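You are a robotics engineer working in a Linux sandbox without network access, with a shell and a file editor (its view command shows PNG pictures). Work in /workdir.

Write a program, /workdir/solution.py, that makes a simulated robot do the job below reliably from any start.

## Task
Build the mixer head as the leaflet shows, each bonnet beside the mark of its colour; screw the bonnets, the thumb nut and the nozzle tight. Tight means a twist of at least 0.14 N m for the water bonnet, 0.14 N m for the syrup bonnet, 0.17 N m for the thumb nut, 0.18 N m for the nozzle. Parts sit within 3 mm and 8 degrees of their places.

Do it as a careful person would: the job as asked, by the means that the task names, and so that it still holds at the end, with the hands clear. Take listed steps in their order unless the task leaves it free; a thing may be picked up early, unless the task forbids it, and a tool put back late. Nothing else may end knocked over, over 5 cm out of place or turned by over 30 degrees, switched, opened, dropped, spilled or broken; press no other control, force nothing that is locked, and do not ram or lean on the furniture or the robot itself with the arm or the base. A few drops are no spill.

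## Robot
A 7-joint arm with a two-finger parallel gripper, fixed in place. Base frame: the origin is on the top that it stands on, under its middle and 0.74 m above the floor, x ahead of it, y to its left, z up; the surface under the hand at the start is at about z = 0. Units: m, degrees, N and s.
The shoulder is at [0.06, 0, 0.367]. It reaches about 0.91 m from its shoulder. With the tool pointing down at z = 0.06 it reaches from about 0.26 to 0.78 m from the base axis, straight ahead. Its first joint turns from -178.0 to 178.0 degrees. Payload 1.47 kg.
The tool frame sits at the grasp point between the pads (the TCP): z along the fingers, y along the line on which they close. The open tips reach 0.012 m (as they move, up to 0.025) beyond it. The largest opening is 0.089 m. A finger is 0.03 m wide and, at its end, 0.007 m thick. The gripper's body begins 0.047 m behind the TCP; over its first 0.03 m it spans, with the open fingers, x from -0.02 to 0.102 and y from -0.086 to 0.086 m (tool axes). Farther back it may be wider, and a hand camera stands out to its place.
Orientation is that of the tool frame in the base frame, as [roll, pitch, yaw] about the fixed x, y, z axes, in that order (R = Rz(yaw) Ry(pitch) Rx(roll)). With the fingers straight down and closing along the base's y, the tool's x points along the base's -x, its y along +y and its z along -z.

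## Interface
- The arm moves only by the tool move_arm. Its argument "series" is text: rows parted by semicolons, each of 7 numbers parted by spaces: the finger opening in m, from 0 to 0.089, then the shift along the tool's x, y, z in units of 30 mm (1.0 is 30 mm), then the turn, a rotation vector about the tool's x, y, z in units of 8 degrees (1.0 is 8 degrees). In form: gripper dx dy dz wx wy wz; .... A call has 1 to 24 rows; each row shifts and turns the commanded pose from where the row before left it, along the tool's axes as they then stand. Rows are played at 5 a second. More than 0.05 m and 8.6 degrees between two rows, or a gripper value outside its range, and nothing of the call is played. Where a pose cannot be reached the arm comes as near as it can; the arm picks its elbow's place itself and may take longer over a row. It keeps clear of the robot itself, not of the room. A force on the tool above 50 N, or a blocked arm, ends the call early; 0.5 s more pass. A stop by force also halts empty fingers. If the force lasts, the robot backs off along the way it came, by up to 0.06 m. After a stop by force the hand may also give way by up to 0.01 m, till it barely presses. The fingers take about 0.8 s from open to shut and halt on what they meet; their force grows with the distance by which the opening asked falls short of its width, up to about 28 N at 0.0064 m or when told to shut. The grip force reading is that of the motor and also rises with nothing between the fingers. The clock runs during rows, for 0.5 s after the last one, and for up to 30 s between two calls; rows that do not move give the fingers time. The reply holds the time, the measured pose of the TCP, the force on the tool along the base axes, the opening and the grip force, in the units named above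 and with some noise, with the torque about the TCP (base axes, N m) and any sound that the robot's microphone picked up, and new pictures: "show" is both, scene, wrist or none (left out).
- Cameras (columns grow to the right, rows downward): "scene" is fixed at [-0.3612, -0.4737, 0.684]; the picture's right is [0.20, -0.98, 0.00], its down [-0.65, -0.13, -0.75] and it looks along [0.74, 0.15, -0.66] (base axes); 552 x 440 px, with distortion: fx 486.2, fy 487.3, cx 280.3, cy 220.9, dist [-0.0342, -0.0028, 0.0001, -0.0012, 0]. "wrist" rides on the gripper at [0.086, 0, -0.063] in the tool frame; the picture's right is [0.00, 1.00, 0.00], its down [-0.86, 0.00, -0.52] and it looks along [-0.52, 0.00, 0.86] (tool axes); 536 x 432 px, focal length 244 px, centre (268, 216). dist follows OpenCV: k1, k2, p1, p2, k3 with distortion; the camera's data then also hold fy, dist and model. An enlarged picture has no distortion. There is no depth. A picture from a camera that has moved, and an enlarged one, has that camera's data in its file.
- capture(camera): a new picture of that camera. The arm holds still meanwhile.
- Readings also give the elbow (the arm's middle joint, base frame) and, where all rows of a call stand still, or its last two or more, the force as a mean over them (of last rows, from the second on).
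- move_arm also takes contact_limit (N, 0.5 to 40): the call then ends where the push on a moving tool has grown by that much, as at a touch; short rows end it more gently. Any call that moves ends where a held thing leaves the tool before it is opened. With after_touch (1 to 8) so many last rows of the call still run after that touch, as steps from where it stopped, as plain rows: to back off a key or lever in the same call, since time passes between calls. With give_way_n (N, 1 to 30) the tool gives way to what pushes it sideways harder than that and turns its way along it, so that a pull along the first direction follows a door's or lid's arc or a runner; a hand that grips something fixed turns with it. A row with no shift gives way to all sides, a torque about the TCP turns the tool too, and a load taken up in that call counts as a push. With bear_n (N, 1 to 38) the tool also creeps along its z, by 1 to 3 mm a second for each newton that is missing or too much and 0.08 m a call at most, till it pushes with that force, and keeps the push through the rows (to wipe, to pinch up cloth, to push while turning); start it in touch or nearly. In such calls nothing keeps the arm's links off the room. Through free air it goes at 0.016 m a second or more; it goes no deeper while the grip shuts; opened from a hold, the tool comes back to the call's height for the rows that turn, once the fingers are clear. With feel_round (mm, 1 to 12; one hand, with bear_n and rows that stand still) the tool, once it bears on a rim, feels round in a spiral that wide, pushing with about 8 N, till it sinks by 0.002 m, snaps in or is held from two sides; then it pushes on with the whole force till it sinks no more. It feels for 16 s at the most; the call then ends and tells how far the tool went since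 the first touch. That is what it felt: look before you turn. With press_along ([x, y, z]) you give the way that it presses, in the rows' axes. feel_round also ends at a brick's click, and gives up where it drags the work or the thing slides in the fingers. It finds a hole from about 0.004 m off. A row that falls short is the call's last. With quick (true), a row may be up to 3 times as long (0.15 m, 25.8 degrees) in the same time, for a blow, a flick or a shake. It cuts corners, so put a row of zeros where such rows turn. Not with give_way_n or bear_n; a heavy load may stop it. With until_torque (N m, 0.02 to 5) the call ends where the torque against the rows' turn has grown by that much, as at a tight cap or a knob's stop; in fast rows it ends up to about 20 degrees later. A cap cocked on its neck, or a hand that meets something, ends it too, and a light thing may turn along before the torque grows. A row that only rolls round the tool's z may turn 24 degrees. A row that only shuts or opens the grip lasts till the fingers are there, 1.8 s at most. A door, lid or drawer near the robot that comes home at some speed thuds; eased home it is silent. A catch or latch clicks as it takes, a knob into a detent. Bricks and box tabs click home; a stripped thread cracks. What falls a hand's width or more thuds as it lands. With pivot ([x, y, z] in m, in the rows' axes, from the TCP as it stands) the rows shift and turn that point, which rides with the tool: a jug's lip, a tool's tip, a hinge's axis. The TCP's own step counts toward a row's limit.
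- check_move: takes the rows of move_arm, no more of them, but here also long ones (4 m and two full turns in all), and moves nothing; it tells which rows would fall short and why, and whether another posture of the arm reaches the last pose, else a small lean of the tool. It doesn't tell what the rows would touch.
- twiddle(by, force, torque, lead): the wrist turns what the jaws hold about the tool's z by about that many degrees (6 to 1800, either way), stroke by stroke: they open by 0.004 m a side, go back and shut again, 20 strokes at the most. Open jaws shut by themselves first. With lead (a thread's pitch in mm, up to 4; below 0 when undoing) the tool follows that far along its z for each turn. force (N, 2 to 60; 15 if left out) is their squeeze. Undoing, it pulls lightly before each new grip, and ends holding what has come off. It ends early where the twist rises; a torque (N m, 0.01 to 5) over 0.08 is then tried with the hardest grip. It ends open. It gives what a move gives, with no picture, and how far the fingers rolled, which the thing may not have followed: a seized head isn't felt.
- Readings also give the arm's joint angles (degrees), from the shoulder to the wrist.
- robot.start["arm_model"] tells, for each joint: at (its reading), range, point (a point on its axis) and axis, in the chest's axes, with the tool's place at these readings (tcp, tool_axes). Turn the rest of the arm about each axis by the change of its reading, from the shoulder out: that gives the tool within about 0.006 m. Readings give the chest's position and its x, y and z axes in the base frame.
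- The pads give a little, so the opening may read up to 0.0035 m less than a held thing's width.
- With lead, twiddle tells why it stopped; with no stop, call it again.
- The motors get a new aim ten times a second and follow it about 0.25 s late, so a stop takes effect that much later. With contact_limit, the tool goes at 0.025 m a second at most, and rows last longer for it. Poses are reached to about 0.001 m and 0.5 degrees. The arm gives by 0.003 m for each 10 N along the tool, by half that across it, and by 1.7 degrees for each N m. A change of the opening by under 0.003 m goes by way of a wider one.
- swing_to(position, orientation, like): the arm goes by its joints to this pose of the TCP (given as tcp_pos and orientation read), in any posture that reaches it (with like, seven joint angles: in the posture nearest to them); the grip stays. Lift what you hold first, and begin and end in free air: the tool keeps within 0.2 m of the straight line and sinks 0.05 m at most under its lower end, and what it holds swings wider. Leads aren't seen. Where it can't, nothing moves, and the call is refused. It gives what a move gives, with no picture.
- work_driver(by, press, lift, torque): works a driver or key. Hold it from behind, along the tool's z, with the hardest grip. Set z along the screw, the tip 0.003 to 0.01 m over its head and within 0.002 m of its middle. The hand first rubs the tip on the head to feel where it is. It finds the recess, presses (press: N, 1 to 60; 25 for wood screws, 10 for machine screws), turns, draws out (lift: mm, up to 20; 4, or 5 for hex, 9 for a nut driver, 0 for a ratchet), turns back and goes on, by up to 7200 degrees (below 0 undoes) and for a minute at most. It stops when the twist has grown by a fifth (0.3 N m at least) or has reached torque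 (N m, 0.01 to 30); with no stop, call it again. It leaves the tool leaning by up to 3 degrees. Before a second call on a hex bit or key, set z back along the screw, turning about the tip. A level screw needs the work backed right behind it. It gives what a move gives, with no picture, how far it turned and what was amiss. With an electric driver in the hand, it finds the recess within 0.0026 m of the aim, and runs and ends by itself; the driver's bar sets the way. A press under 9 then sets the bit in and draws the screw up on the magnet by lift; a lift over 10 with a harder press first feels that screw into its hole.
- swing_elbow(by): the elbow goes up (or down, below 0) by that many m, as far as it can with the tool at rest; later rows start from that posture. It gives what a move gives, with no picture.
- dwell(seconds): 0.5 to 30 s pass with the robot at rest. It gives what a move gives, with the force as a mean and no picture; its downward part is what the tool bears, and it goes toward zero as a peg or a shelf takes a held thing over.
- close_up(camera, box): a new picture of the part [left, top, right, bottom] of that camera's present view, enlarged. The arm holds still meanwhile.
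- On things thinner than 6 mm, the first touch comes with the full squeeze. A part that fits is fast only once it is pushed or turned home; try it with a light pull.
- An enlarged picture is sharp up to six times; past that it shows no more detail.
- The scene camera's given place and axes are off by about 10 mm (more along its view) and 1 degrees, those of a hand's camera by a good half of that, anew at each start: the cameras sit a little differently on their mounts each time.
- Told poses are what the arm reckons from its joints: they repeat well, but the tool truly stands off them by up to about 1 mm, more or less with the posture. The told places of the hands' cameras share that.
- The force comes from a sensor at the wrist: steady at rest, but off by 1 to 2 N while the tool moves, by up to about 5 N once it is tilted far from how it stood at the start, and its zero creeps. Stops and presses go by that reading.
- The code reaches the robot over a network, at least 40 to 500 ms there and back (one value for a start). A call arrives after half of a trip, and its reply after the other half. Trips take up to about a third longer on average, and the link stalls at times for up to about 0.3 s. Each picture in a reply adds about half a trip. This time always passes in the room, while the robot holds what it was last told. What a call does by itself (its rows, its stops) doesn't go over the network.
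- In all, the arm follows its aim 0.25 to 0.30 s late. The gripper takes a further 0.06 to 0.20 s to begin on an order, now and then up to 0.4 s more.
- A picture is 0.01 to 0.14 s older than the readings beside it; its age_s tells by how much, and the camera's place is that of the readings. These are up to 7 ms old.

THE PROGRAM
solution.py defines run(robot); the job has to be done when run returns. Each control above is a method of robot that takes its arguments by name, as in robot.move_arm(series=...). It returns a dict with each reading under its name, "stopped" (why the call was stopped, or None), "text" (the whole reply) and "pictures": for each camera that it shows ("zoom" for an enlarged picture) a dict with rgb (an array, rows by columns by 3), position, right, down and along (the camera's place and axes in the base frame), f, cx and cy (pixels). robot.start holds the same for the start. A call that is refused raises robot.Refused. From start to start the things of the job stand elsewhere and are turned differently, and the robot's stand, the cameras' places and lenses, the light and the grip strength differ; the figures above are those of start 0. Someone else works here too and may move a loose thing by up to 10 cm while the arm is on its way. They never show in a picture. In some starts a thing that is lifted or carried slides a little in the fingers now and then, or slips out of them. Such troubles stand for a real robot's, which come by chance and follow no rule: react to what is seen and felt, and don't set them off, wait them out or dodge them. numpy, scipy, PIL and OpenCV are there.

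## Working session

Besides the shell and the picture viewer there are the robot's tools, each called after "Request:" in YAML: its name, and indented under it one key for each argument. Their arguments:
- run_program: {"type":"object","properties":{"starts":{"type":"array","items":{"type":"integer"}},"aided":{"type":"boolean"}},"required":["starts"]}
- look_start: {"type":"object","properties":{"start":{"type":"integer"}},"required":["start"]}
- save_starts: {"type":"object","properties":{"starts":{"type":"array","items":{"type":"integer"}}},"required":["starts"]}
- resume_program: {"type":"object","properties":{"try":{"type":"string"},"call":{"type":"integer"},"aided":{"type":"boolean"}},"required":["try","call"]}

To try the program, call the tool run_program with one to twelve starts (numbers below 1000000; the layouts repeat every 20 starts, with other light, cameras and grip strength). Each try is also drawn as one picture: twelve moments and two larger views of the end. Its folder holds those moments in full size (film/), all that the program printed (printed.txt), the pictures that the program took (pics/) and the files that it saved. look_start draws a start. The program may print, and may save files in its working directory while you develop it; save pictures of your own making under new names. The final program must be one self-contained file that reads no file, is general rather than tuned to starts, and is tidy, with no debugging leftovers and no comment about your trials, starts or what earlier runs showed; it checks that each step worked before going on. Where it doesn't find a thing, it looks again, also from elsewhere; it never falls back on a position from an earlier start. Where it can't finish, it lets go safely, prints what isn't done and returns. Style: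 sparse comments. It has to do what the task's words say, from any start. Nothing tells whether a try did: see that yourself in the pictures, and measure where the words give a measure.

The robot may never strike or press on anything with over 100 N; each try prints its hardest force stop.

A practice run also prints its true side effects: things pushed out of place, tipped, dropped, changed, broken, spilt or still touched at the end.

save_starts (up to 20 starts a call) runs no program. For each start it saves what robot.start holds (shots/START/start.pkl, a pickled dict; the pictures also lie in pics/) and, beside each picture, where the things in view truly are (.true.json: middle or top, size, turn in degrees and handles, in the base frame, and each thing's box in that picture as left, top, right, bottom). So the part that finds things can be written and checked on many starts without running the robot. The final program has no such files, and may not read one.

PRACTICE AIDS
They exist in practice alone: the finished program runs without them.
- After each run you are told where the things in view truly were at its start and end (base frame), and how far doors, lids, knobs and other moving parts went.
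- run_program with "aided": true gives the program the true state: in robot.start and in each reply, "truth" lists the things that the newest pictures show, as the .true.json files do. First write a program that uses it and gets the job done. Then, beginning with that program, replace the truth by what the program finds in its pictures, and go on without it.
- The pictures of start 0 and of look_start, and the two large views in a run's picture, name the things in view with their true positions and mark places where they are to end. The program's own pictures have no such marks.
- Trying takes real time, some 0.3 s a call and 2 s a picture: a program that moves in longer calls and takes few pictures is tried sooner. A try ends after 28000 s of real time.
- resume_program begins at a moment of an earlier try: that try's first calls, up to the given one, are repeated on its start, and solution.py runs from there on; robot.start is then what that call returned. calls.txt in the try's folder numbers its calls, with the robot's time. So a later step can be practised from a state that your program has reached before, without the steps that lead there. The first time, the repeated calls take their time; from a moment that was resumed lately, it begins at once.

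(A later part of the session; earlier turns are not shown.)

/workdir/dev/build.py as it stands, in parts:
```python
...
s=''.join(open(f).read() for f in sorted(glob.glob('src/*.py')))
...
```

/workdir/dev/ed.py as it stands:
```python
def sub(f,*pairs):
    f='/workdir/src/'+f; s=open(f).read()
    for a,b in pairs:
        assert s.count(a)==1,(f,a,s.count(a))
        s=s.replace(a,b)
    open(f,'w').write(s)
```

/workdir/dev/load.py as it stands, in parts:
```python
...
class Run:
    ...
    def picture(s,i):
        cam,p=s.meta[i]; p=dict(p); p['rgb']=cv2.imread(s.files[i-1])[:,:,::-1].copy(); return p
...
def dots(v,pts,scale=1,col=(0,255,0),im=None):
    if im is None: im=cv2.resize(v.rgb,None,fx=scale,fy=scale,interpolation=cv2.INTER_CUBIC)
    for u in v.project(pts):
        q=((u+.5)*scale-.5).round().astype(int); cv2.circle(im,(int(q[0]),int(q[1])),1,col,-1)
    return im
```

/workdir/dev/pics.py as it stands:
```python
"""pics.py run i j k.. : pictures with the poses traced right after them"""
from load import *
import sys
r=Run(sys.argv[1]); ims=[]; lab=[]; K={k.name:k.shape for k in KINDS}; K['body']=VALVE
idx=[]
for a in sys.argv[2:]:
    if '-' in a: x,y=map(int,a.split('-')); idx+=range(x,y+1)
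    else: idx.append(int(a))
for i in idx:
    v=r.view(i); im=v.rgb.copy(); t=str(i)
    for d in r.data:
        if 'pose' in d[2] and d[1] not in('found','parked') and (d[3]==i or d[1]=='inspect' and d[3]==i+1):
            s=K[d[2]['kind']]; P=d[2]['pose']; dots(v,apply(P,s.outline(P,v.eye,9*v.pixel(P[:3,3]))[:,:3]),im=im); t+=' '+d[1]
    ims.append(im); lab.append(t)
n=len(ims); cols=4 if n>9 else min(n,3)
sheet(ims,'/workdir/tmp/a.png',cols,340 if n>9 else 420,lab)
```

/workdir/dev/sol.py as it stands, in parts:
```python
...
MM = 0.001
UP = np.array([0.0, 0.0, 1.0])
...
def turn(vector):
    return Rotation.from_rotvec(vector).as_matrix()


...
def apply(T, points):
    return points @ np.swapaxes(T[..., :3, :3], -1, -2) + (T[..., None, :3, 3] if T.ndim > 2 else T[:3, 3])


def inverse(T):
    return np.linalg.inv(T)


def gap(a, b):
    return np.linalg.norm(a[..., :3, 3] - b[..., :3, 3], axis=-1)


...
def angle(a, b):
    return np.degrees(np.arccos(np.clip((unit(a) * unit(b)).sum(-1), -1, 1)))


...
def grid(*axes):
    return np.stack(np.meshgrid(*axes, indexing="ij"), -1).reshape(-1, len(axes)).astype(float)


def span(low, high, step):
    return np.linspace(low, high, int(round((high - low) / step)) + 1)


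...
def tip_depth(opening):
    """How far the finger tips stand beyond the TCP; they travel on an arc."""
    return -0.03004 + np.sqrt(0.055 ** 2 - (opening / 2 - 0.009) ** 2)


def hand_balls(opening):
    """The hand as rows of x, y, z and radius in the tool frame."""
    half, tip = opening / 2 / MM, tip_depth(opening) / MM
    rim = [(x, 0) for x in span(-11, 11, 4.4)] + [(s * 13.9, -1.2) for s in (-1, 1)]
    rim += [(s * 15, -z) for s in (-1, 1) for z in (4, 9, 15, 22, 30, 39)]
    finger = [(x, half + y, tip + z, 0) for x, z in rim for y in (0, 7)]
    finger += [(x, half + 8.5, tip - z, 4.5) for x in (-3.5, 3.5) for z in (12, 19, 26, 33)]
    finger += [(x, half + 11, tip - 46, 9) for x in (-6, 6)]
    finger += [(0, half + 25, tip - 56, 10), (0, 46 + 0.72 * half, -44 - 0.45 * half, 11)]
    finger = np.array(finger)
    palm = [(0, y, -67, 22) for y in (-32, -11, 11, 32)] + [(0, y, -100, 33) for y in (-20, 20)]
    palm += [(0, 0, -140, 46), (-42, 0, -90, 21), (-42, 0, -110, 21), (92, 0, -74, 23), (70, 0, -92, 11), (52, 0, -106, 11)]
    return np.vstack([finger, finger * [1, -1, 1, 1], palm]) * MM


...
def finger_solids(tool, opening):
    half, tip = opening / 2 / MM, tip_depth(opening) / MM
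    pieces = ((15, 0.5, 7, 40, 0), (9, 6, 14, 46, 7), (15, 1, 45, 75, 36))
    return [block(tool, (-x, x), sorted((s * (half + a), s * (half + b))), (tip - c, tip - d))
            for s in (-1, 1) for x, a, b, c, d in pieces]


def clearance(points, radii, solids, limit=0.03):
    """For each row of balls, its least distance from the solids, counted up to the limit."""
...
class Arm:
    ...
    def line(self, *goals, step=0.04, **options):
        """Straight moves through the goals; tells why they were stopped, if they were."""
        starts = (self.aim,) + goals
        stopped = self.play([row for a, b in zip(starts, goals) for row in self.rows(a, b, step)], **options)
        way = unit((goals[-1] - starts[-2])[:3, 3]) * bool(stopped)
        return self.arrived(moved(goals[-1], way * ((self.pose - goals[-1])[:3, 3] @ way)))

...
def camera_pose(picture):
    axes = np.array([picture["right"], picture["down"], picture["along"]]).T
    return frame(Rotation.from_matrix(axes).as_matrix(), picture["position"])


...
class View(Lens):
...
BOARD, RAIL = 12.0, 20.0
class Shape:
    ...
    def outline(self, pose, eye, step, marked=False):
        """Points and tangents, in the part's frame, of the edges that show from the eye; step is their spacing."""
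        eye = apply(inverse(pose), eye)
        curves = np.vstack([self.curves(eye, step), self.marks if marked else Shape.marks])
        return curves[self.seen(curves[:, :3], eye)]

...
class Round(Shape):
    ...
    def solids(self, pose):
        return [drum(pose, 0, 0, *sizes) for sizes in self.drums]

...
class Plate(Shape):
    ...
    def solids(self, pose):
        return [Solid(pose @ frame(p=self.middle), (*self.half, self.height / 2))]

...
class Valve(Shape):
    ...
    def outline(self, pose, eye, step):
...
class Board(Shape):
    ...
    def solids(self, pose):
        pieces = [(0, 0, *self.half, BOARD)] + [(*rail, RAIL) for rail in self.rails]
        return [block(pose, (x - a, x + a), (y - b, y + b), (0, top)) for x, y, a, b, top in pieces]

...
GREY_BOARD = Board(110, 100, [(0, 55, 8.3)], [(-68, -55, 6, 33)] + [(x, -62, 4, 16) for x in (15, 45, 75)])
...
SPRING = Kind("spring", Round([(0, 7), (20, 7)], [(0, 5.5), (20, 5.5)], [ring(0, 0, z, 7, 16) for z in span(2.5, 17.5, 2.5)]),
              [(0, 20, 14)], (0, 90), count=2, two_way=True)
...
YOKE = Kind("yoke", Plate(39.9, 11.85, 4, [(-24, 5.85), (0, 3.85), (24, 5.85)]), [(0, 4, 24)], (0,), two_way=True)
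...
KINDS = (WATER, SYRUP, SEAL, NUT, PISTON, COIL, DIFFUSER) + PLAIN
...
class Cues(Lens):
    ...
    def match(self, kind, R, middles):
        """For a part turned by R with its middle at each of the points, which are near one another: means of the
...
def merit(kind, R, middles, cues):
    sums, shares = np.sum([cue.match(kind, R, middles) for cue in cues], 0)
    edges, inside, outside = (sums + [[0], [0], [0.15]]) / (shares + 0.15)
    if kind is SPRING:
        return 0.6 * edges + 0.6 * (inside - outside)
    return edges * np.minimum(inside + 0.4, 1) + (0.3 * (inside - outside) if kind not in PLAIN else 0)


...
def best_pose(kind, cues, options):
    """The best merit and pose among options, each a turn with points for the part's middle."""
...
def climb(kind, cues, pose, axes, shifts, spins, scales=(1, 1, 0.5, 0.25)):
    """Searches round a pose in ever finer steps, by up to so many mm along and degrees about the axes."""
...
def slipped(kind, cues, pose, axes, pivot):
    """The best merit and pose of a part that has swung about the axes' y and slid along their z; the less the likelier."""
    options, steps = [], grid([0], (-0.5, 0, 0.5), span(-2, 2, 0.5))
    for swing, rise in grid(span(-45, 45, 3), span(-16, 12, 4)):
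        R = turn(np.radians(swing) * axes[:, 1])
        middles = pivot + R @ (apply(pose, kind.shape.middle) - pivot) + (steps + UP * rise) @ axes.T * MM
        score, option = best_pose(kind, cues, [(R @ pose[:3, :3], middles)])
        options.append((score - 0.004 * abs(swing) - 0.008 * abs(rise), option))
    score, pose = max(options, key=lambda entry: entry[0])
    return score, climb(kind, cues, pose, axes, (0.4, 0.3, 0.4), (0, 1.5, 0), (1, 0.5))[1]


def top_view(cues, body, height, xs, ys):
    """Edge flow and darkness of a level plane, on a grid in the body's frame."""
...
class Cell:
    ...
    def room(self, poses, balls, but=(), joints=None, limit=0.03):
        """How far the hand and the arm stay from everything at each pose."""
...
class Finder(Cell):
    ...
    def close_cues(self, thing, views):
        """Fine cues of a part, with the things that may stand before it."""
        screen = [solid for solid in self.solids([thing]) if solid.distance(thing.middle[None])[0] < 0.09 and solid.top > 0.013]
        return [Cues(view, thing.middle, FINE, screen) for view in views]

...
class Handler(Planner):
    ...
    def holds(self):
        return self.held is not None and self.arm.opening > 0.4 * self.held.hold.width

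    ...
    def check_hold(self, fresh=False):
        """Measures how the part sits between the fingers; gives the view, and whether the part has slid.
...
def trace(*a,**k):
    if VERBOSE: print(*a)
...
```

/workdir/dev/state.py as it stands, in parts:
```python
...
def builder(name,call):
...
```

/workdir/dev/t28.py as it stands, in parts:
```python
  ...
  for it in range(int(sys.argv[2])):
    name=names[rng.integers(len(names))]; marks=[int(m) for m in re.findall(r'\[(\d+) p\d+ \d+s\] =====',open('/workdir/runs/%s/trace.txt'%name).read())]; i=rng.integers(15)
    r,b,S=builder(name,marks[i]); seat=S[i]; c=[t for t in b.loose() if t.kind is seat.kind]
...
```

View /workdir/tmp/a.png

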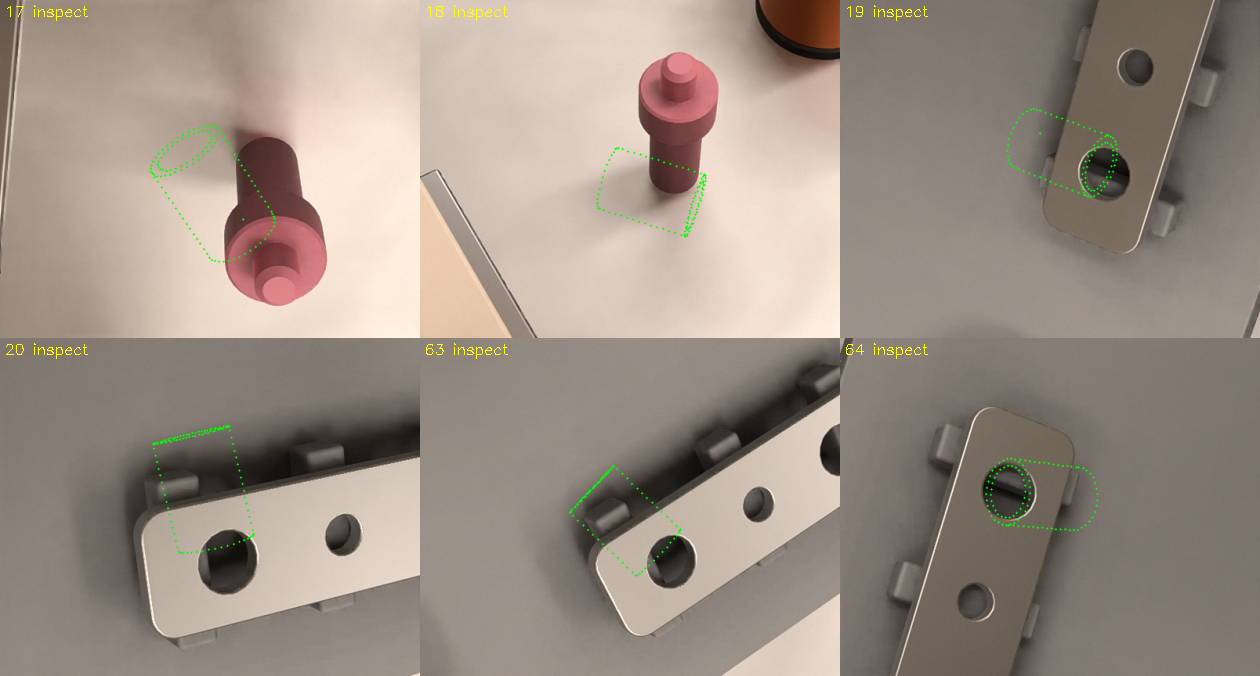

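```bash
cd /workdir/dev; cat > t32.py <<'E'
"""components of spring merit in close views"""
from state import *
import re,os
rows=[]
for d in sorted(glob.glob('/workdir/runs/01[578]_start1??')):
    if not os.path.exists(d+'/log.pkl'): continue
    name=d.split('/')[-1]; r=Run(name); call=0; truth=None; n=0
    for l in r.log:
        if l[0] in('call','refused'): call+=1
        if l[0]=='call' and l[4]: truth=l[3]['truth']
        if l[0]=='data' and l[1]=='inspect' and l[2]['kind']=='spring':
            pose=l[2]['pose']; m=apply(pose,SPRING.shape.middle)
            ok=min([np.linalg.norm(np.array(t['centre'])-m) for t in truth if t['name']=='spring']+[1])<.006
            tilt=angle(pose[:3,2],UP); n+=1
            if ok and (tilt<5 and n>1 or n>4): continue
            try: _,b,S=builder(name,call)
            except Exception: continue
            drift=[x[2]['drift'] for x in r.data if x[1]=='tied'][0]
            views=[]
            for i in(l[3]-1,l[3]):
                p=r.picture(i); p['position']=np.array(p['position'])-drift; tool=camera_pose(p)@inverse(b.native.pose); views.append(View(p,r.mount,finger_solids(tool,r.state[i]['opening'])))
            t=min([t for t in b.things if t.kind is SPRING],key=lambda t:gap(t.pose,pose)); t.pose=pose
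            cues=b.close_cues(t,views); sums,sh=np.sum([c.match(SPRING,pose[:3,:3],m[None]) for c in cues],0)[...,0]
            per=[c.match(SPRING,pose[:3,:3],m[None])[...,0] for c in cues]
            pen=np.mean(clearance(apply(pose,SPRING.flesh)[:,None],0,b.solids([t]))<-MM)
            rows.append((ok,merit(SPRING,pose[:3,:3],m[None],cues)[0],name[1:3]+'/'+name[-3:],l[3],round(tilt),sums/sh,sh,np.array([p[0,1]/max(p[1,1],.01) for p in per]),pen))
for ok in(False,True):
    v=sorted([x for x in rows if x[0]==ok],key=lambda x:x[1]*(1 if ok else -1))
    for x in v[:(14 if ok else 22)]: print(int(x[0]),'%.2f'%x[1],*x[2:8],'pen %.2f'%x[8])
    print(len(v), np.percentile([x[5][1] for x in v],[0,10,50,90,100]), np.percentile([x[7].min() for x in v],[0,10,50,90,100]))
E
OMP_NUM_THREADS=1 timeout 550 python3 t32.py
```

```text
0 0.41 18/103 103 178 [0.39 0.67 0.22] [1.47 1.35 2.  ] [0.72 0.59] pen 0.50
0 0.40 18/103 100 163 [0.39 0.68 0.26] [1.91 1.67 2.  ] [0.71 0.64] pen 0.45
0 0.38 18/119 20 17 [0.27 0.69 0.19] [1.4 1.5 2. ] [0.8  0.57] pen 0.15
0 0.38 18/103 91 170 [0.37 0.7  0.31] [1.83 1.62 2.  ] [0.61 0.77] pen 0.50
0 0.37 18/103 64 112 [0.3  0.67 0.2 ] [1.42 1.35 2.  ] [0.77 0.55] pen 0.15
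0 0.35 18/103 109 70 [0.27 0.56 0.1 ] [1.46 1.22 2.  ] [0.6  0.52] pen 0.45
0 0.34 18/103 114 71 [0.3  0.55 0.14] [1.64 1.3  2.  ] [0.6 0.5] pen 0.35
0 0.34 18/103 167 82 [0.29 0.53 0.12] [1.57 1.3  2.  ] [0.6  0.46] pen 0.42
0 0.33 18/103 153 64 [0.26 0.59 0.14] [1.48 1.25 2.  ] [0.65 0.53] pen 0.45
0 0.33 18/103 170 83 [0.29 0.51 0.11] [1.61 1.42 2.  ] [0.57 0.45] pen 0.42
0 0.33 18/103 82 142 [0.25 0.6  0.17] [1.83 1.47 2.  ] [0.53 0.66] pen 0.38
0 0.33 18/103 111 70 [0.26 0.55 0.12] [1.56 1.35 2.  ] [0.61 0.49] pen 0.38
0 0.32 18/103 20 99 [0.28 0.6  0.22] [1.48 1.47 2.  ] [0.49 0.72] pen 0.07
0 0.32 18/103 143 80 [0.27 0.51 0.11] [1.67 1.25 2.  ] [0.54 0.47] pen 0.53
0 0.31 18/103 124 81 [0.28 0.48 0.12] [1.72 1.55 2.  ] [0.52 0.45] pen 0.25
0 0.31 18/103 159 75 [0.28 0.5  0.14] [1.74 1.72 2.  ] [0.52 0.47] pen 0.25
0 0.31 18/103 117 83 [0.3  0.48 0.14] [1.7  1.52 2.  ] [0.51 0.45] pen 0.25
0 0.30 15/103 68 37 [0.43 0.34 0.11] [0.98 1.2  2.  ] [0.33 0.35] pen 0.10
0 0.30 15/103 24 23 [0.42 0.31 0.09] [1.26 1.3  2.  ] [0.34 0.28] pen 0.20
0 0.30 18/103 135 86 [0.27 0.48 0.12] [1.88 1.65 2.  ] [0.48 0.48] pen 0.12
0 0.30 18/103 163 75 [0.25 0.5  0.13] [1.75 1.65 2.  ] [0.51 0.49] pen 0.28
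0 0.30 18/103 139 87 [0.24 0.53 0.14] [1.81 1.35 2.  ] [0.51 0.55] pen 0.42
35 [0.09 0.26 0.51 0.67 0.7 ] [0.04 0.23 0.47 0.56 0.64]
1 0.41 17/119 18 90 [0.31 0.84 0.35] [2. 2. 2.] [0.85 0.83] pen 0.00
1 0.42 17/104 37 90 [0.35 0.81 0.34] [2. 2. 2.] [0.8  0.82] pen 0.00
1 0.42 17/104 52 90 [0.39 0.84 0.4 ] [2. 2. 2.] [0.82 0.86] pen 0.00
1 0.42 18/119 34 90 [0.38 0.83 0.38] [2. 2. 2.] [0.81 0.84] pen 0.00
1 0.43 17/119 67 90 [0.37 0.85 0.36] [2. 2. 2.] [0.86 0.84] pen 0.00
1 0.45 18/119 22 90 [0.38 0.84 0.34] [2. 2. 2.] [0.84 0.85] pen 0.00
1 0.45 17/104 16 90 [0.39 0.83 0.33] [2. 2. 2.] [0.83 0.84] pen 0.00
1 0.45 17/119 55 90 [0.41 0.85 0.36] [2. 2. 2.] [0.87 0.83] pen 0.00
1 0.53 18/105 16 0 [0.62 0.57 0.16] [2. 2. 2.] [0.52 0.62] pen 0.00
1 0.55 15/103 18 0 [0.61 0.62 0.17] [2. 2. 2.] [0.52 0.71] pen 0.00
1 0.55 18/113 16 0 [0.54 0.72 0.19] [2. 2. 2.] [0.73 0.71] pen 0.00
1 0.56 15/105 16 0 [0.61 0.59 0.12] [2. 2. 2.] [0.59 0.58] pen 0.00
1 0.56 18/110 18 0 [0.6  0.7  0.22] [2. 2. 2.] [0.71 0.69] pen 0.00
1 0.56 17/115 18 0 [0.57 0.7  0.19] [2. 2. 2.] [0.66 0.74] pen 0.00
39 [0.57 0.65 0.81 0.85 0.88] [0.52 0.63 0.78 0.83 0.87]
```

```bash
cd /workdir/dev; for d in ../runs/01[578]_start1*; do [ -f $d/trace.txt ] && echo $(basename $d) $(grep -A14 "===== yoke" $d/trace.txt | grep -E "plan yoke|shut" | sed 's/\[[0-9]* p[0-9]* [0-9]*s\]//; s/\[.*//' | tr -d '\n'); done | grep -v " 0.00 None 0 shut -0.[0-9]*$"; grep -h "hover spring\|seated spring\|hold spring" ../runs/01[578]_start1*/trace.txt | awk '{print $4,$6}' | sort | awk '{c[$1]++; if(c[$1]<=8) s[$1]=s[$1]" "$2} END{for(k in s) print k,c[k],s[k]}'; python3 pics.py 018_start107 107-112 | tail -1
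```

```text
015_start100
015_start101 plan yoke 3.26 15.00 None shut -0.50
015_start102 plan yoke 2.48 15.00 None shut 0.00
015_start103 plan yoke 3.06 15.00 None shut -0.10
015_start105 plan yoke 1.40 0.00 None shut 0.10
015_start106 plan yoke 4.76 30.00 None shut 6.00 plan yoke 8.83 30.00 None shut 6.00 plan yoke 12.84 30.00 None shut 6.00
015_start107 plan yoke 6.96 30.00 None shut -0.40
015_start108
015_start109 plan yoke 2.43 15.00 None shut -0.40
015_start110 plan yoke 3.25 15.00 None shut 0.20 plan yoke 2.39 15.00 None
015_start112 plan yoke 3.89 15.00 None shut 0.10
015_start113 plan yoke 1.62 0.00 None shut 0.00
017_start100 plan yoke 1.31 0.00 None shut 0.00
017_start102 plan yoke 2.95 15.00 None shut 0.00
017_start104 plan yoke 6.31 30.00 None shut 6.00 shut -0.40 plan yoke 6.32 30.00 None
017_start107 plan yoke 8.02 30.00 None shut 7.50 shut 7.50 shut 6.80 shut -0.40
017_start108 plan yoke 1.78 0.00 None shut -0.50
017_start111 plan yoke 4.03 15.00 None shut -0.30
017_start114 plan yoke 3.02 15.00 None shut -0.10
017_start115 plan yoke 7.27 45.00 None shut 0.10
017_start116 plan yoke 3.30 15.00 None shut -0.20
017_start117
017_start118
017_start119
018_start101 plan yoke 3.02 15.00 None 0 shut -0.50
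018_start103
018_start105 plan yoke 2.67 15.00 None 0 shut 0.10
018_start106 plan yoke 6.38 30.00 None 0 shut 6.00 shut 0.00
018_start107 plan yoke 7.18 30.00 None 0 shut 7.90 shut 7.90 shut 6.80 shut -0.40
018_start109 plan yoke 2.50 15.00 None 0 shut -0.40
018_start110 plan yoke 3.27 15.00 None 0 shut 0.20
018_start112 plan yoke 2.64 15.00 None 0 shut 0.10
018_start113 plan yoke 1.90 0.00 None 0 shut 0.00
018_start118 plan yoke 1.60 0.00 None 0 shut 0.00
hover 102  -0.02 0.21 0.22 0.25 0.28 0.28 0.30 0.30
seated 65  0.29 0.34 0.37 0.38 0.39 0.39 0.40 0.40
hold 131  -0.05 -0.10 0.20 0.20 0.21 0.21 0.21 0.23
```

View /workdir/tmp/a.png

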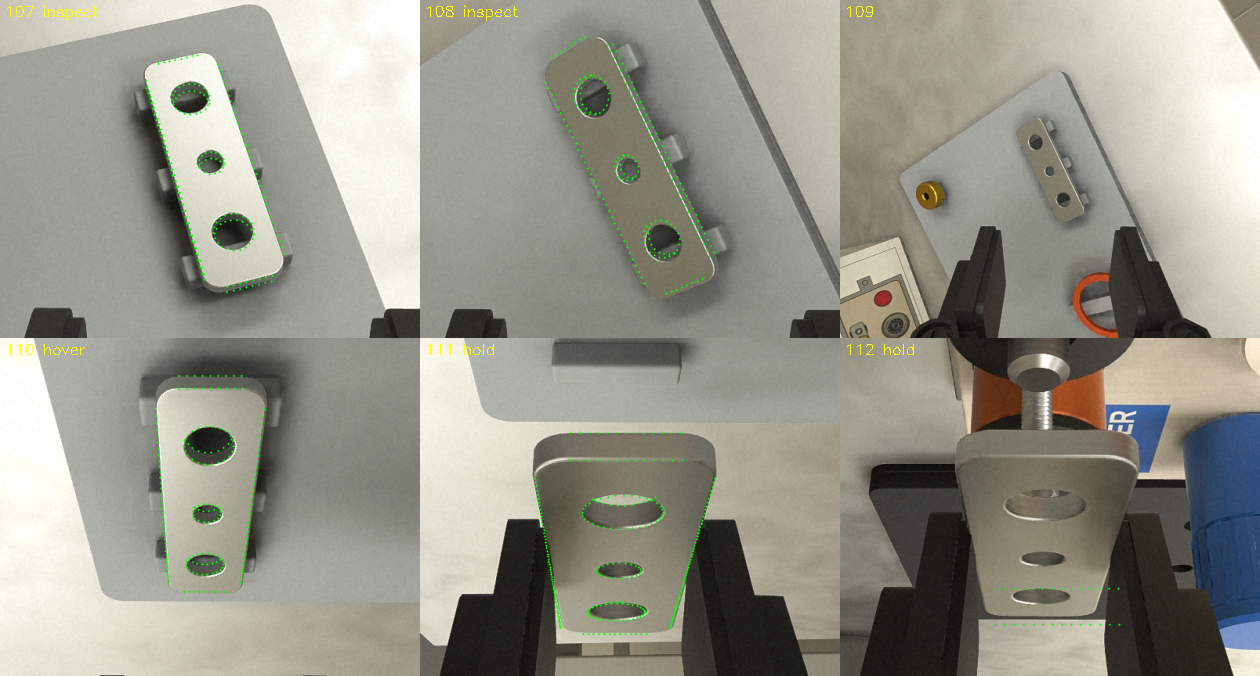

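```bash
cd /workdir/dev; cat > t33.py <<'E'
"""in-hand fits against truth"""
from state import *
import re,os
N={'sleeve':'ceramic sleeve','piston':'flow piston','coil':'solenoid coil','yoke':'coil yoke','seal':'nozzle seal'}
K={k.name:k for k in KINDS}
rows=[]
for d in sorted(glob.glob('/workdir/runs/01[578]_start1??')):
    if not os.path.exists(d+'/log.pkl'): continue
    log=pickle.load(open(d+'/log.pkl','rb')); lines=[l for l in open(d+'/trace.txt') if re.search(r'\] hold ',l)]; i=0; call=0
    for l in log:
        if l[0] in('call','refused'): call+=1
        if l[0]=='call' and l[4]: truth=l[3]['truth']
        if l[0]=='data' and l[1]=='hold':
            k=K[l[2]['kind']]; m=apply(l[2]['pose'],k.shape.middle); line=lines[i]; i+=1
            c=sorted([t for t in truth if t['name']==N.get(k.name,k.name)],key=lambda t:np.linalg.norm(t['centre']-m))
            if not c: continue
            tl=angle(l[2]['pose'][:3,2],UP); tt=c[0]['tilt']; e=np.array(c[0]['centre'])-m
            rows.append((np.linalg.norm(e)/MM+min(abs(tl-tt),abs(180-tl-tt))/2,d[-12:],call,l[3],k.name,e/MM,round(tl),tt,' '.join(line.split(k.name)[1].split('[')[0].split())))
rows.sort(key=lambda r:-r[0]); print(len(rows),sum('SLID' in r[-1] for r in rows)); n={}
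for r in rows[:70]:
    n[r[1],r[4]]=n.get((r[1],r[4]),0)+1
    if n[r[1],r[4]]<3: print('%.1f'%r[0],*r[1:])
pickle.dump(rows,open('/workdir/tmp/holds.pkl','wb'))
r,b,S=builder('018_start107',391); drift=[x[2]['drift'] for x in r.data if x[1]=='tied'][0]; ims=[]
board=[x[2]['board'] for x in r.data if x[1]=='board'][-1]
for i in(107,108,110):
    p=r.picture(i); p['position']=np.array(p['position'])-drift; v=View(p,r.mount); ims.append(dots(v,apply(board,GREY_BOARD.outline(board,v.eye,.001)[:,:3])))
cv2.imwrite('/workdir/tmp/a.png',np.hstack(ims)[:,:,::-1])
E
OMP_NUM_THREADS=1 timeout 550 python3 t33.py
```

```text
1014 29
64.3 015_start110 398 118 yoke [ 12.99 -12.03 -42.58] 36 0 0.07 0.45 SLID
26.5 015_start110 240 81 water bonnet [  1.66  -2.8  -22.76] 7 0 0.38 0.47 SLID
26.3 015_start110 243 82 water bonnet [  1.62  -2.69 -22.85] 6 0 0.36 0.55 SLID
18.3 018_start107 423 118 yoke [ -0.83   1.09 -11.28] 16 2 0.47 0.63 SLID
18.3 018_start107 413 113 yoke [ -0.83  -0.61 -11.29] 16 2 0.56 0.64
7.2 018_start110 102 33 sleeve [-3.12  0.92 -0.41] 0 8 0.32 0.30
5.7 015_start102 520 55 spring [-0.92  0.54 -2.95] 5 0 0.20 0.25 SLID
5.6 015_start102 522 56 spring [-0.53  1.16 -2.82] 0 5 0.32 0.34
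5.4 017_start100 524 142 nozzle [ 0.28  1.74 -3.68] 3 0 0.10 0.22 SLID
4.8 018_start110 449 125 yoke [ 1.16 -2.42 -0.99] 0 4 0.53 0.52
4.5 015_start107 472 133 thumb nut [-2.47 -1.23 -2.48] 2 0 0.82 0.81
4.4 018_start110 286 88 water bonnet [ 2.55 -2.95  1.49] 0 1 0.62 0.83 SLID
4.2 015_start110 423 125 yoke [ 1.8  -2.63 -0.07] 2 0 0.34 0.49 SLID
4.1 018_start110 82 30 sleeve [-1.69  0.05 -0.64] 0 5 0.37 0.33
4.1 017_start107 437 121 thumb nut [-2.08 -0.09 -2.65] 2 1 0.80 0.80
4.0 018_start110 422 117 coil [ 1.47 -3.66  0.57] 0 0 0.65 0.65
4.0 018_start110 445 124 yoke [ 0.   -0.59 -2.08] 4 0 0.48 0.48
4.0 015_start106 258 81 syrup bonnet [-0.18 -0.44  2.45] 79 76 0.52 0.64 SLID
3.7 015_start110 451 134 thumb nut [ 1.26 -2.94  0.73] 0 1 0.72 0.72
3.7 015_start107 476 134 thumb nut [-2.51 -0.38 -1.06] 0 2 0.73 0.72
3.7 018_start110 419 116 coil [ 0.36 -3.52  0.73] 0 0 0.61 0.66
3.7 015_start110 448 133 thumb nut [-0.76 -3.08  0.41] 0 1 0.82 0.81
3.7 018_start119 426 129 yoke [-0.65  0.19 -0.85] 5 0 0.56 0.55
3.6 015_start106 269 82 syrup bonnet [2.04 0.78 0.67] 0 3 0.65 0.63
3.5 018_start110 290 89 water bonnet [ 1.61 -2.31  1.12] 0 1 0.85 0.85
3.4 015_start105 440 126 thumb nut [ 1.66 -2.35  0.3 ] 2 1 0.04 0.61 SLID
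3.4 018_start119 430 130 yoke [-0.51  0.24 -0.9 ] 0 5 0.37 0.37
3.4 017_start114 244 76 water bonnet [ 1.28 -0.54 -1.05] 4 1 0.31 0.70 SLID
3.3 017_start114 249 77 water bonnet [ 1.63 -0.97  0.36] 0 3 0.64 0.66
3.3 015_start107 416 118 coil [-3.03 -0.6  -0.86] 0 0 0.78 0.80
3.2 015_start107 605 160 nozzle [-2.78 -0.23 -0.72] 0 1 0.25 0.24
3.2 015_start107 412 117 coil [-3.05 -0.42 -0.21] 0 0 0.87 0.84
3.1 015_start107 269 89 water bonnet [-2.94  0.87  0.47] 90 90 0.58 0.58
3.1 015_start110 344 102 coil [ 2.15 -2.07 -0.47] 0 0 0.78 0.77
3.1 017_start117 153 61 piston [-2.53 -0.44 -1.59] 85 85 0.55 0.55
3.1 015_start105 442 127 thumb nut [ 1.54 -1.9   0.86] 0 1 0.69 0.67
3.0 017_start102 426 120 thumb nut [ 0.32 -2.96  0.15] 0 0 0.71 0.71
```

View /workdir/tmp/a.png

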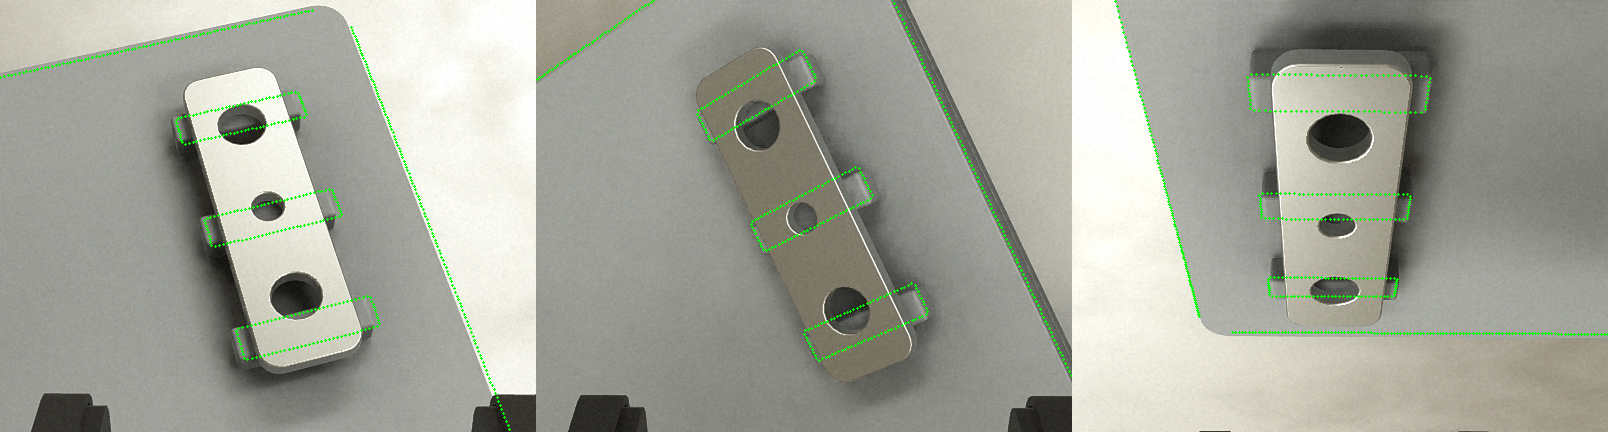

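```bash
cd /workdir/dev; cat > t34.py <<'E'
from state import *
import re
for name in('018_start107','017_start107','018_start106','017_start104','015_start107','017_start115'):
    txt=open('/workdir/runs/%s/trace.txt'%name).read().split('===== yoke')[1].split('=====')[0]
    for call,ex in re.findall(r'\[(\d+) p\d+ \d+s\] shut (\S+)',txt)[:4]:
        r,b,S=builder(name,int(call)); y=[t for t in b.things if t.kind is YOKE][0]; T=b.arm.pose; tip=tip_depth(.03)/MM
        a=np.radians(span(0,90,10)); rim=np.vstack([np.c_[span(-11,11,.5),np.zeros(45)]]+[np.c_[s*(11+4*np.sin(a)),-4+4*np.cos(a)] for s in(-1,1)]+[np.c_[np.full(25,s*15),-span(4,16,.5)] for s in(-1,1)])
        sharp=np.vstack([np.c_[span(-15,15,.5),np.zeros(61)]]+[np.c_[np.full(33,s*15),-span(0,16,.5)] for s in(-1,1)])
        o=[]
        for pts in(rim,sharp):
            P=apply(T,np.array([(x,s*15,tip+z) for x,z in pts for s in(-1,1)])*MM); d=clearance(P[:,None],0,b.supports); o.append(d.min()/MM)
        q=apply(inverse(y.pose),P)/MM; hb=hand_balls(.03)
        print(name,ex,'dense %.1f sharp %.1f sparse %.1f'%(*o,b.room(T[None],hb,[y])[0]/MM),'lowest corner in yoke frame',q[q[:,2].argmin()],'nearest',pts[d.argmin()//2])
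E
OMP_NUM_THREADS=1 timeout 550 python3 t34.py
```

```text
018_start107 7.90 dense -0.1 sharp -0.1 sparse 0.6 lowest corner in yoke frame [-10.51  14.96  -3.48] nearest [8. 0.]
018_start107 7.90 dense 0.5 sharp 0.5 sparse 1.5 lowest corner in yoke frame [-10.52  15.16  -2.58] nearest [9. 0.]
018_start107 6.80 dense 1.2 sharp 1.2 sparse 1.9 lowest corner in yoke frame [-10.31  14.98  -1.58] nearest [9.5 0. ]
018_start107 -0.40 dense 2.6 sharp 2.6 sparse 2.7 lowest corner in yoke frame [-10.41  15.07  -0.08] nearest [10.  0.]
017_start107 7.50 dense 0.6 sharp 0.6 sparse 1.6 lowest corner in yoke frame [ 9.53 14.62 -2.48] nearest [-9.  0.]
017_start107 7.50 dense 0.6 sharp 0.6 sparse 1.6 lowest corner in yoke frame [ 9.53 14.62 -2.48] nearest [-9.  0.]
017_start107 6.80 dense 1.3 sharp 1.3 sparse 2.3 lowest corner in yoke frame [ 9.74 14.53 -1.78] nearest [-9.  0.]
017_start107 -0.40 dense 2.5 sharp 2.5 sparse 2.7 lowest corner in yoke frame [ 9.54 14.71 -0.28] nearest [-10.   0.]
018_start106 6.00 dense -0.5 sharp -0.5 sparse -0.1 lowest corner in yoke frame [ 9.79 15.32 -4.35] nearest [-7.5  0. ]
018_start106 0.00 dense 0.4 sharp 0.4 sparse 1.4 lowest corner in yoke frame [  9.62 -14.95  -2.85] nearest [-8.5  0. ]
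017_start104 6.00 dense -0.2 sharp -0.2 sparse 0.5 lowest corner in yoke frame [  9.2  -14.97  -3.75] nearest [-8.  0.]
017_start104 -0.40 dense 0.6 sharp 0.6 sparse 1.6 lowest corner in yoke frame [ 9.36 14.98 -2.66] nearest [-9.  0.]
017_start104 -0.40 dense 0.6 sharp 0.6 sparse 0.8 lowest corner in yoke frame [  9.31 -15.07  -3.44] nearest [-7.  0.]
015_start107 -0.40 dense 4.0 sharp 4.0 sparse 4.7 lowest corner in yoke frame [ 19.09 -15.05  -3.49] nearest [-15.   -6.5]
017_start115 0.10 dense 0.4 sharp 0.4 sparse 1.4 lowest corner in yoke frame [ -9.66 -14.49  -5.  ] nearest [-15.   -7.5]
```

```bash
cd /workdir/dev; cp sol.py ../tmp/old/sol.py; cp state.py ../tmp/old/; python3 - <<'E'
from ed import sub
sub('g_find.py',("""    options, steps = [], grid([0], (-0.5, 0, 0.5), span(-2, 2, 0.5))
    for swing, rise in grid(span(-45, 45, 3), span(-16, 12, 4)):
        R = turn(np.radians(swing) * axes[:, 1])
        middles = pivot + R @ (apply(pose, kind.shape.middle) - pivot) + (steps + UP * rise) @ axes.T * MM
        score, option = best_pose(kind, cues, [(R @ pose[:3, :3], middles)])
        options.append((score - 0.004 * abs(swing) - 0.008 * abs(rise), option))
    score, pose = max(options, key=lambda entry: entry[0])
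    return score, climb(kind, cues, pose, axes, (0.4, 0.3, 0.4), (0, 1.5, 0), (1, 0.5))[1]
""","""    options, steps = [], grid([0], (-0.5, 0, 0.5), span(-2, 2, 0.5))
    for swing, rise in grid(np.r_[span(-45, 45, 3), span(-7.5, 7.5, 3)], span(-24, 12, 4)):
        R = turn(np.radians(swing) * axes[:, 1])
        middles = pivot + R @ (apply(pose, kind.shape.middle) - pivot) + (steps + UP * rise) @ axes.T * MM
        if kind is not YOKE or angle(R @ pose[:3, 2] * np.sign(pose[2, 2]), cues[0].eye - middles[0]) < 78:
            score, option = best_pose(kind, cues, [(R @ pose[:3, :3], middles)])
            options.append((score, 0.004 * abs(swing) + 0.008 * abs(rise), option))
    refined = [(score - doubt, option) for _, doubt, start in sorted(options, key=lambda entry: entry[1] - entry[0])[:5]
               for score, option in [climb(kind, cues, start, axes, (0.6, 0.3, 0.4), (0, 1, 0), (1, 0.5))]]
    return max(refined, key=lambda entry: entry[0], default=(0, pose))
"""))
sub('a_base.py',("""    finger = [(x, half + y, tip + z, 0) for x, z in rim for y in (0, 7)]
""","""    finger = [(x, half + y, tip + z, 0) for x, z in rim for y in (0, 7)]
    finger += [(x, half, tip, 0) for x in span(-8.8, 8.8, 4.4)] + [(x, half, tip - z, 0) for x in (-15, 15) for z in (6.5, 12)]
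"""))
sub('e_shapes.py',("""        pieces = [(0, 0, *self.half, BOARD)] + [(*rail, RAIL) for rail in self.rails]
""","""        pieces = [(0, 0, *self.half, BOARD)] + [(x, y, a + 1.5, b, RAIL) for x, y, a, b in self.rails]
"""))
E
cd ..; python3 dev/build.py; cd dev; cat > t35.py <<'E'
"""replay check_hold: t35.py"""
from state import *
import sol,sys,time
rows=pickle.load(open('/workdir/tmp/holds.pkl','rb')); N={'sleeve':'ceramic sleeve','piston':'flow piston','coil':'solenoid coil','yoke':'coil yoke','seal':'nozzle seal'}
K={k.name:k for k in KINDS}; rng=np.random.default_rng(0)
sel=[r for r in rows if 'SLID' in r[-1] and not(r[1]=='018_start107' and r[3]>112) or r[0]>3.6]+[rows[i] for i in rng.permutation(len(rows))[:90]]
res=[]
for _,name,call,pic,kn,*_ in sel:
    r,b,S=builder(name,call); k=K[kn]; d=[x for x in r.data if x[1]=='hold' and x[3]==pic][0][2]
    drift=[x[2]['drift'] for x in r.data if x[1]=='tied'][0]
    p=r.picture(pic); p['position']=np.array(p['position'])-drift; tool=camera_pose(p)@inverse(b.native.pose); v=View(p,r.mount,finger_solids(tool,r.state[pic]['opening'])); v.tool=tool
    b.held.in_hand=inverse(tool)@d['expected']; b.shoot=lambda *a:v; prev=[x for x in r.data if x[3]<pic][-1][1]
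    t0=time.time(); _,slid=b.check_hold(prev=='hover'); t0=time.time()-t0; pose=b.held.pose; m=apply(pose,k.shape.middle)
    truth=[l for l in r.log if l[0]=='call' and l[4] and l[5]==pic][0][3]['truth']; c=min([t for t in truth if t['name']==N.get(kn,kn)],key=lambda t:np.linalg.norm(t['centre']-m)); tl=angle(pose[:3,2],UP)
    res.append((name,pic,kn,slid,(c['centre']-m)/MM,min(abs(tl-c['tilt']),abs(180-tl-c['tilt'])),t0))
pickle.dump(res,open(sys.argv[1],'wb'))
E
cp t35.py ../tmp/old/; (cd ../tmp/old; OMP_NUM_THREADS=1 timeout 550 python3 t35.py /workdir/tmp/h_old.pkl) & OMP_NUM_THREADS=1 timeout 550 python3 t35.py /workdir/tmp/h_new.pkl; wait; cat > t36.py <<'E'
import pickle,numpy as np
np.set_printoptions(precision=1,suppress=True)
A,B=(pickle.load(open('/workdir/tmp/h_%s.pkl'%n,'rb')) for n in('old','new'))
for a,b in zip(A,B):
    if a[3]!=b[3] or np.linalg.norm(a[4]-b[4])>.7 or abs(a[5]-b[5])>1.2: print(*a[:3],'|',int(a[3]),a[4],'%.1f'%a[5],'|',int(b[3]),b[4],'%.1f'%b[5])
print(len(A),np.mean([a[6] for a in A]),np.mean([a[6] for a in B]))
E
python3 t36.py
```

```text
015_start110 118 yoke | 1 [ 13.  -12.  -42.6] 36.5 | 1 [ 14.4 -14.  -61.6] 5.8
015_start110 81 water bonnet | 1 [  1.7  -2.8 -22.8] 7.0 | 1 [  1.1  -2.6 -19.1] 6.9
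015_start110 82 water bonnet | 1 [  1.6  -2.7 -22.9] 6.4 | 1 [  1.6  -2.6 -22. ] 6.0
018_start107 118 yoke | 1 [ -0.8   1.1 -11.3] 13.9 | 0 [ -0.6   0.4 -11.2] 13.9
018_start107 112 yoke | 1 [ -0.8  -0.7 -11.2] 13.9 | 1 [-0.4 -1.  -0.5] 0.0
018_start107 117 yoke | 1 [ -0.6   0.4 -11.2] 13.9 | 0 [ -0.8  -0.5 -11.3] 13.9
018_start107 119 yoke | 1 [ -0.4   0.5 -11.1] 13.9 | 0 [ -0.8   1.  -11.3] 13.9
015_start102 55 spring | 1 [-0.9  0.5 -3. ] 5.2 | 0 [-0.5  0.8 -0.8] 0.1
017_start100 142 nozzle | 1 [ 0.3  1.7 -3.7] 2.7 | 1 [ 1.1  0.2 -0.2] 0.2
015_start110 75 water bonnet | 0 [ 0.5 -2.1 -2.9] 0.9 | 1 [ 0.1 -1.3  1.7] 3.7
015_start106 81 syrup bonnet | 1 [-0.2 -0.4  2.4] 3.0 | 1 [ 0.3 -1.   4.1] 2.2
015_start110 79 water bonnet | 0 [ 1.1 -1.3 -3.4] 0.3 | 1 [ 0.8 -0.1  0.7] 5.0
018_start107 111 yoke | 1 [-3.2 -0.5 -0.4] 0.4 | 1 [-2.4 -0.5 -0.8] 0.2
018_start110 34 sleeve | 1 [-1.2  0.7 -1.7] 1.6 | 1 [ 0.4 -0.8 -0.7] 0.0
018_start105 96 spring | 1 [0.4 1.2 0. ] 2.2 | 0 [0.9 0.7 1.8] 0.2
015_start110 82 water bonnet | 1 [  1.6  -2.7 -22.9] 6.4 | 1 [  1.6  -2.6 -22. ] 6.0
018_start107 119 yoke | 1 [ -0.4   0.5 -11.1] 13.9 | 0 [ -0.8   1.  -11.3] 13.9
018_start107 112 yoke | 1 [ -0.8  -0.7 -11.2] 13.9 | 1 [-0.4 -1.  -0.5] 0.0
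018_start110 34 sleeve | 1 [-1.2  0.7 -1.7] 1.6 | 1 [ 0.4 -0.8 -0.7] 0.0
015_start112 64 spring | 0 [0.3 0.2 0.2] 0.9 | 1 [-0.3  0.7 -1. ] 2.1
160 0.22252418100833893 0.30644538402557375
```

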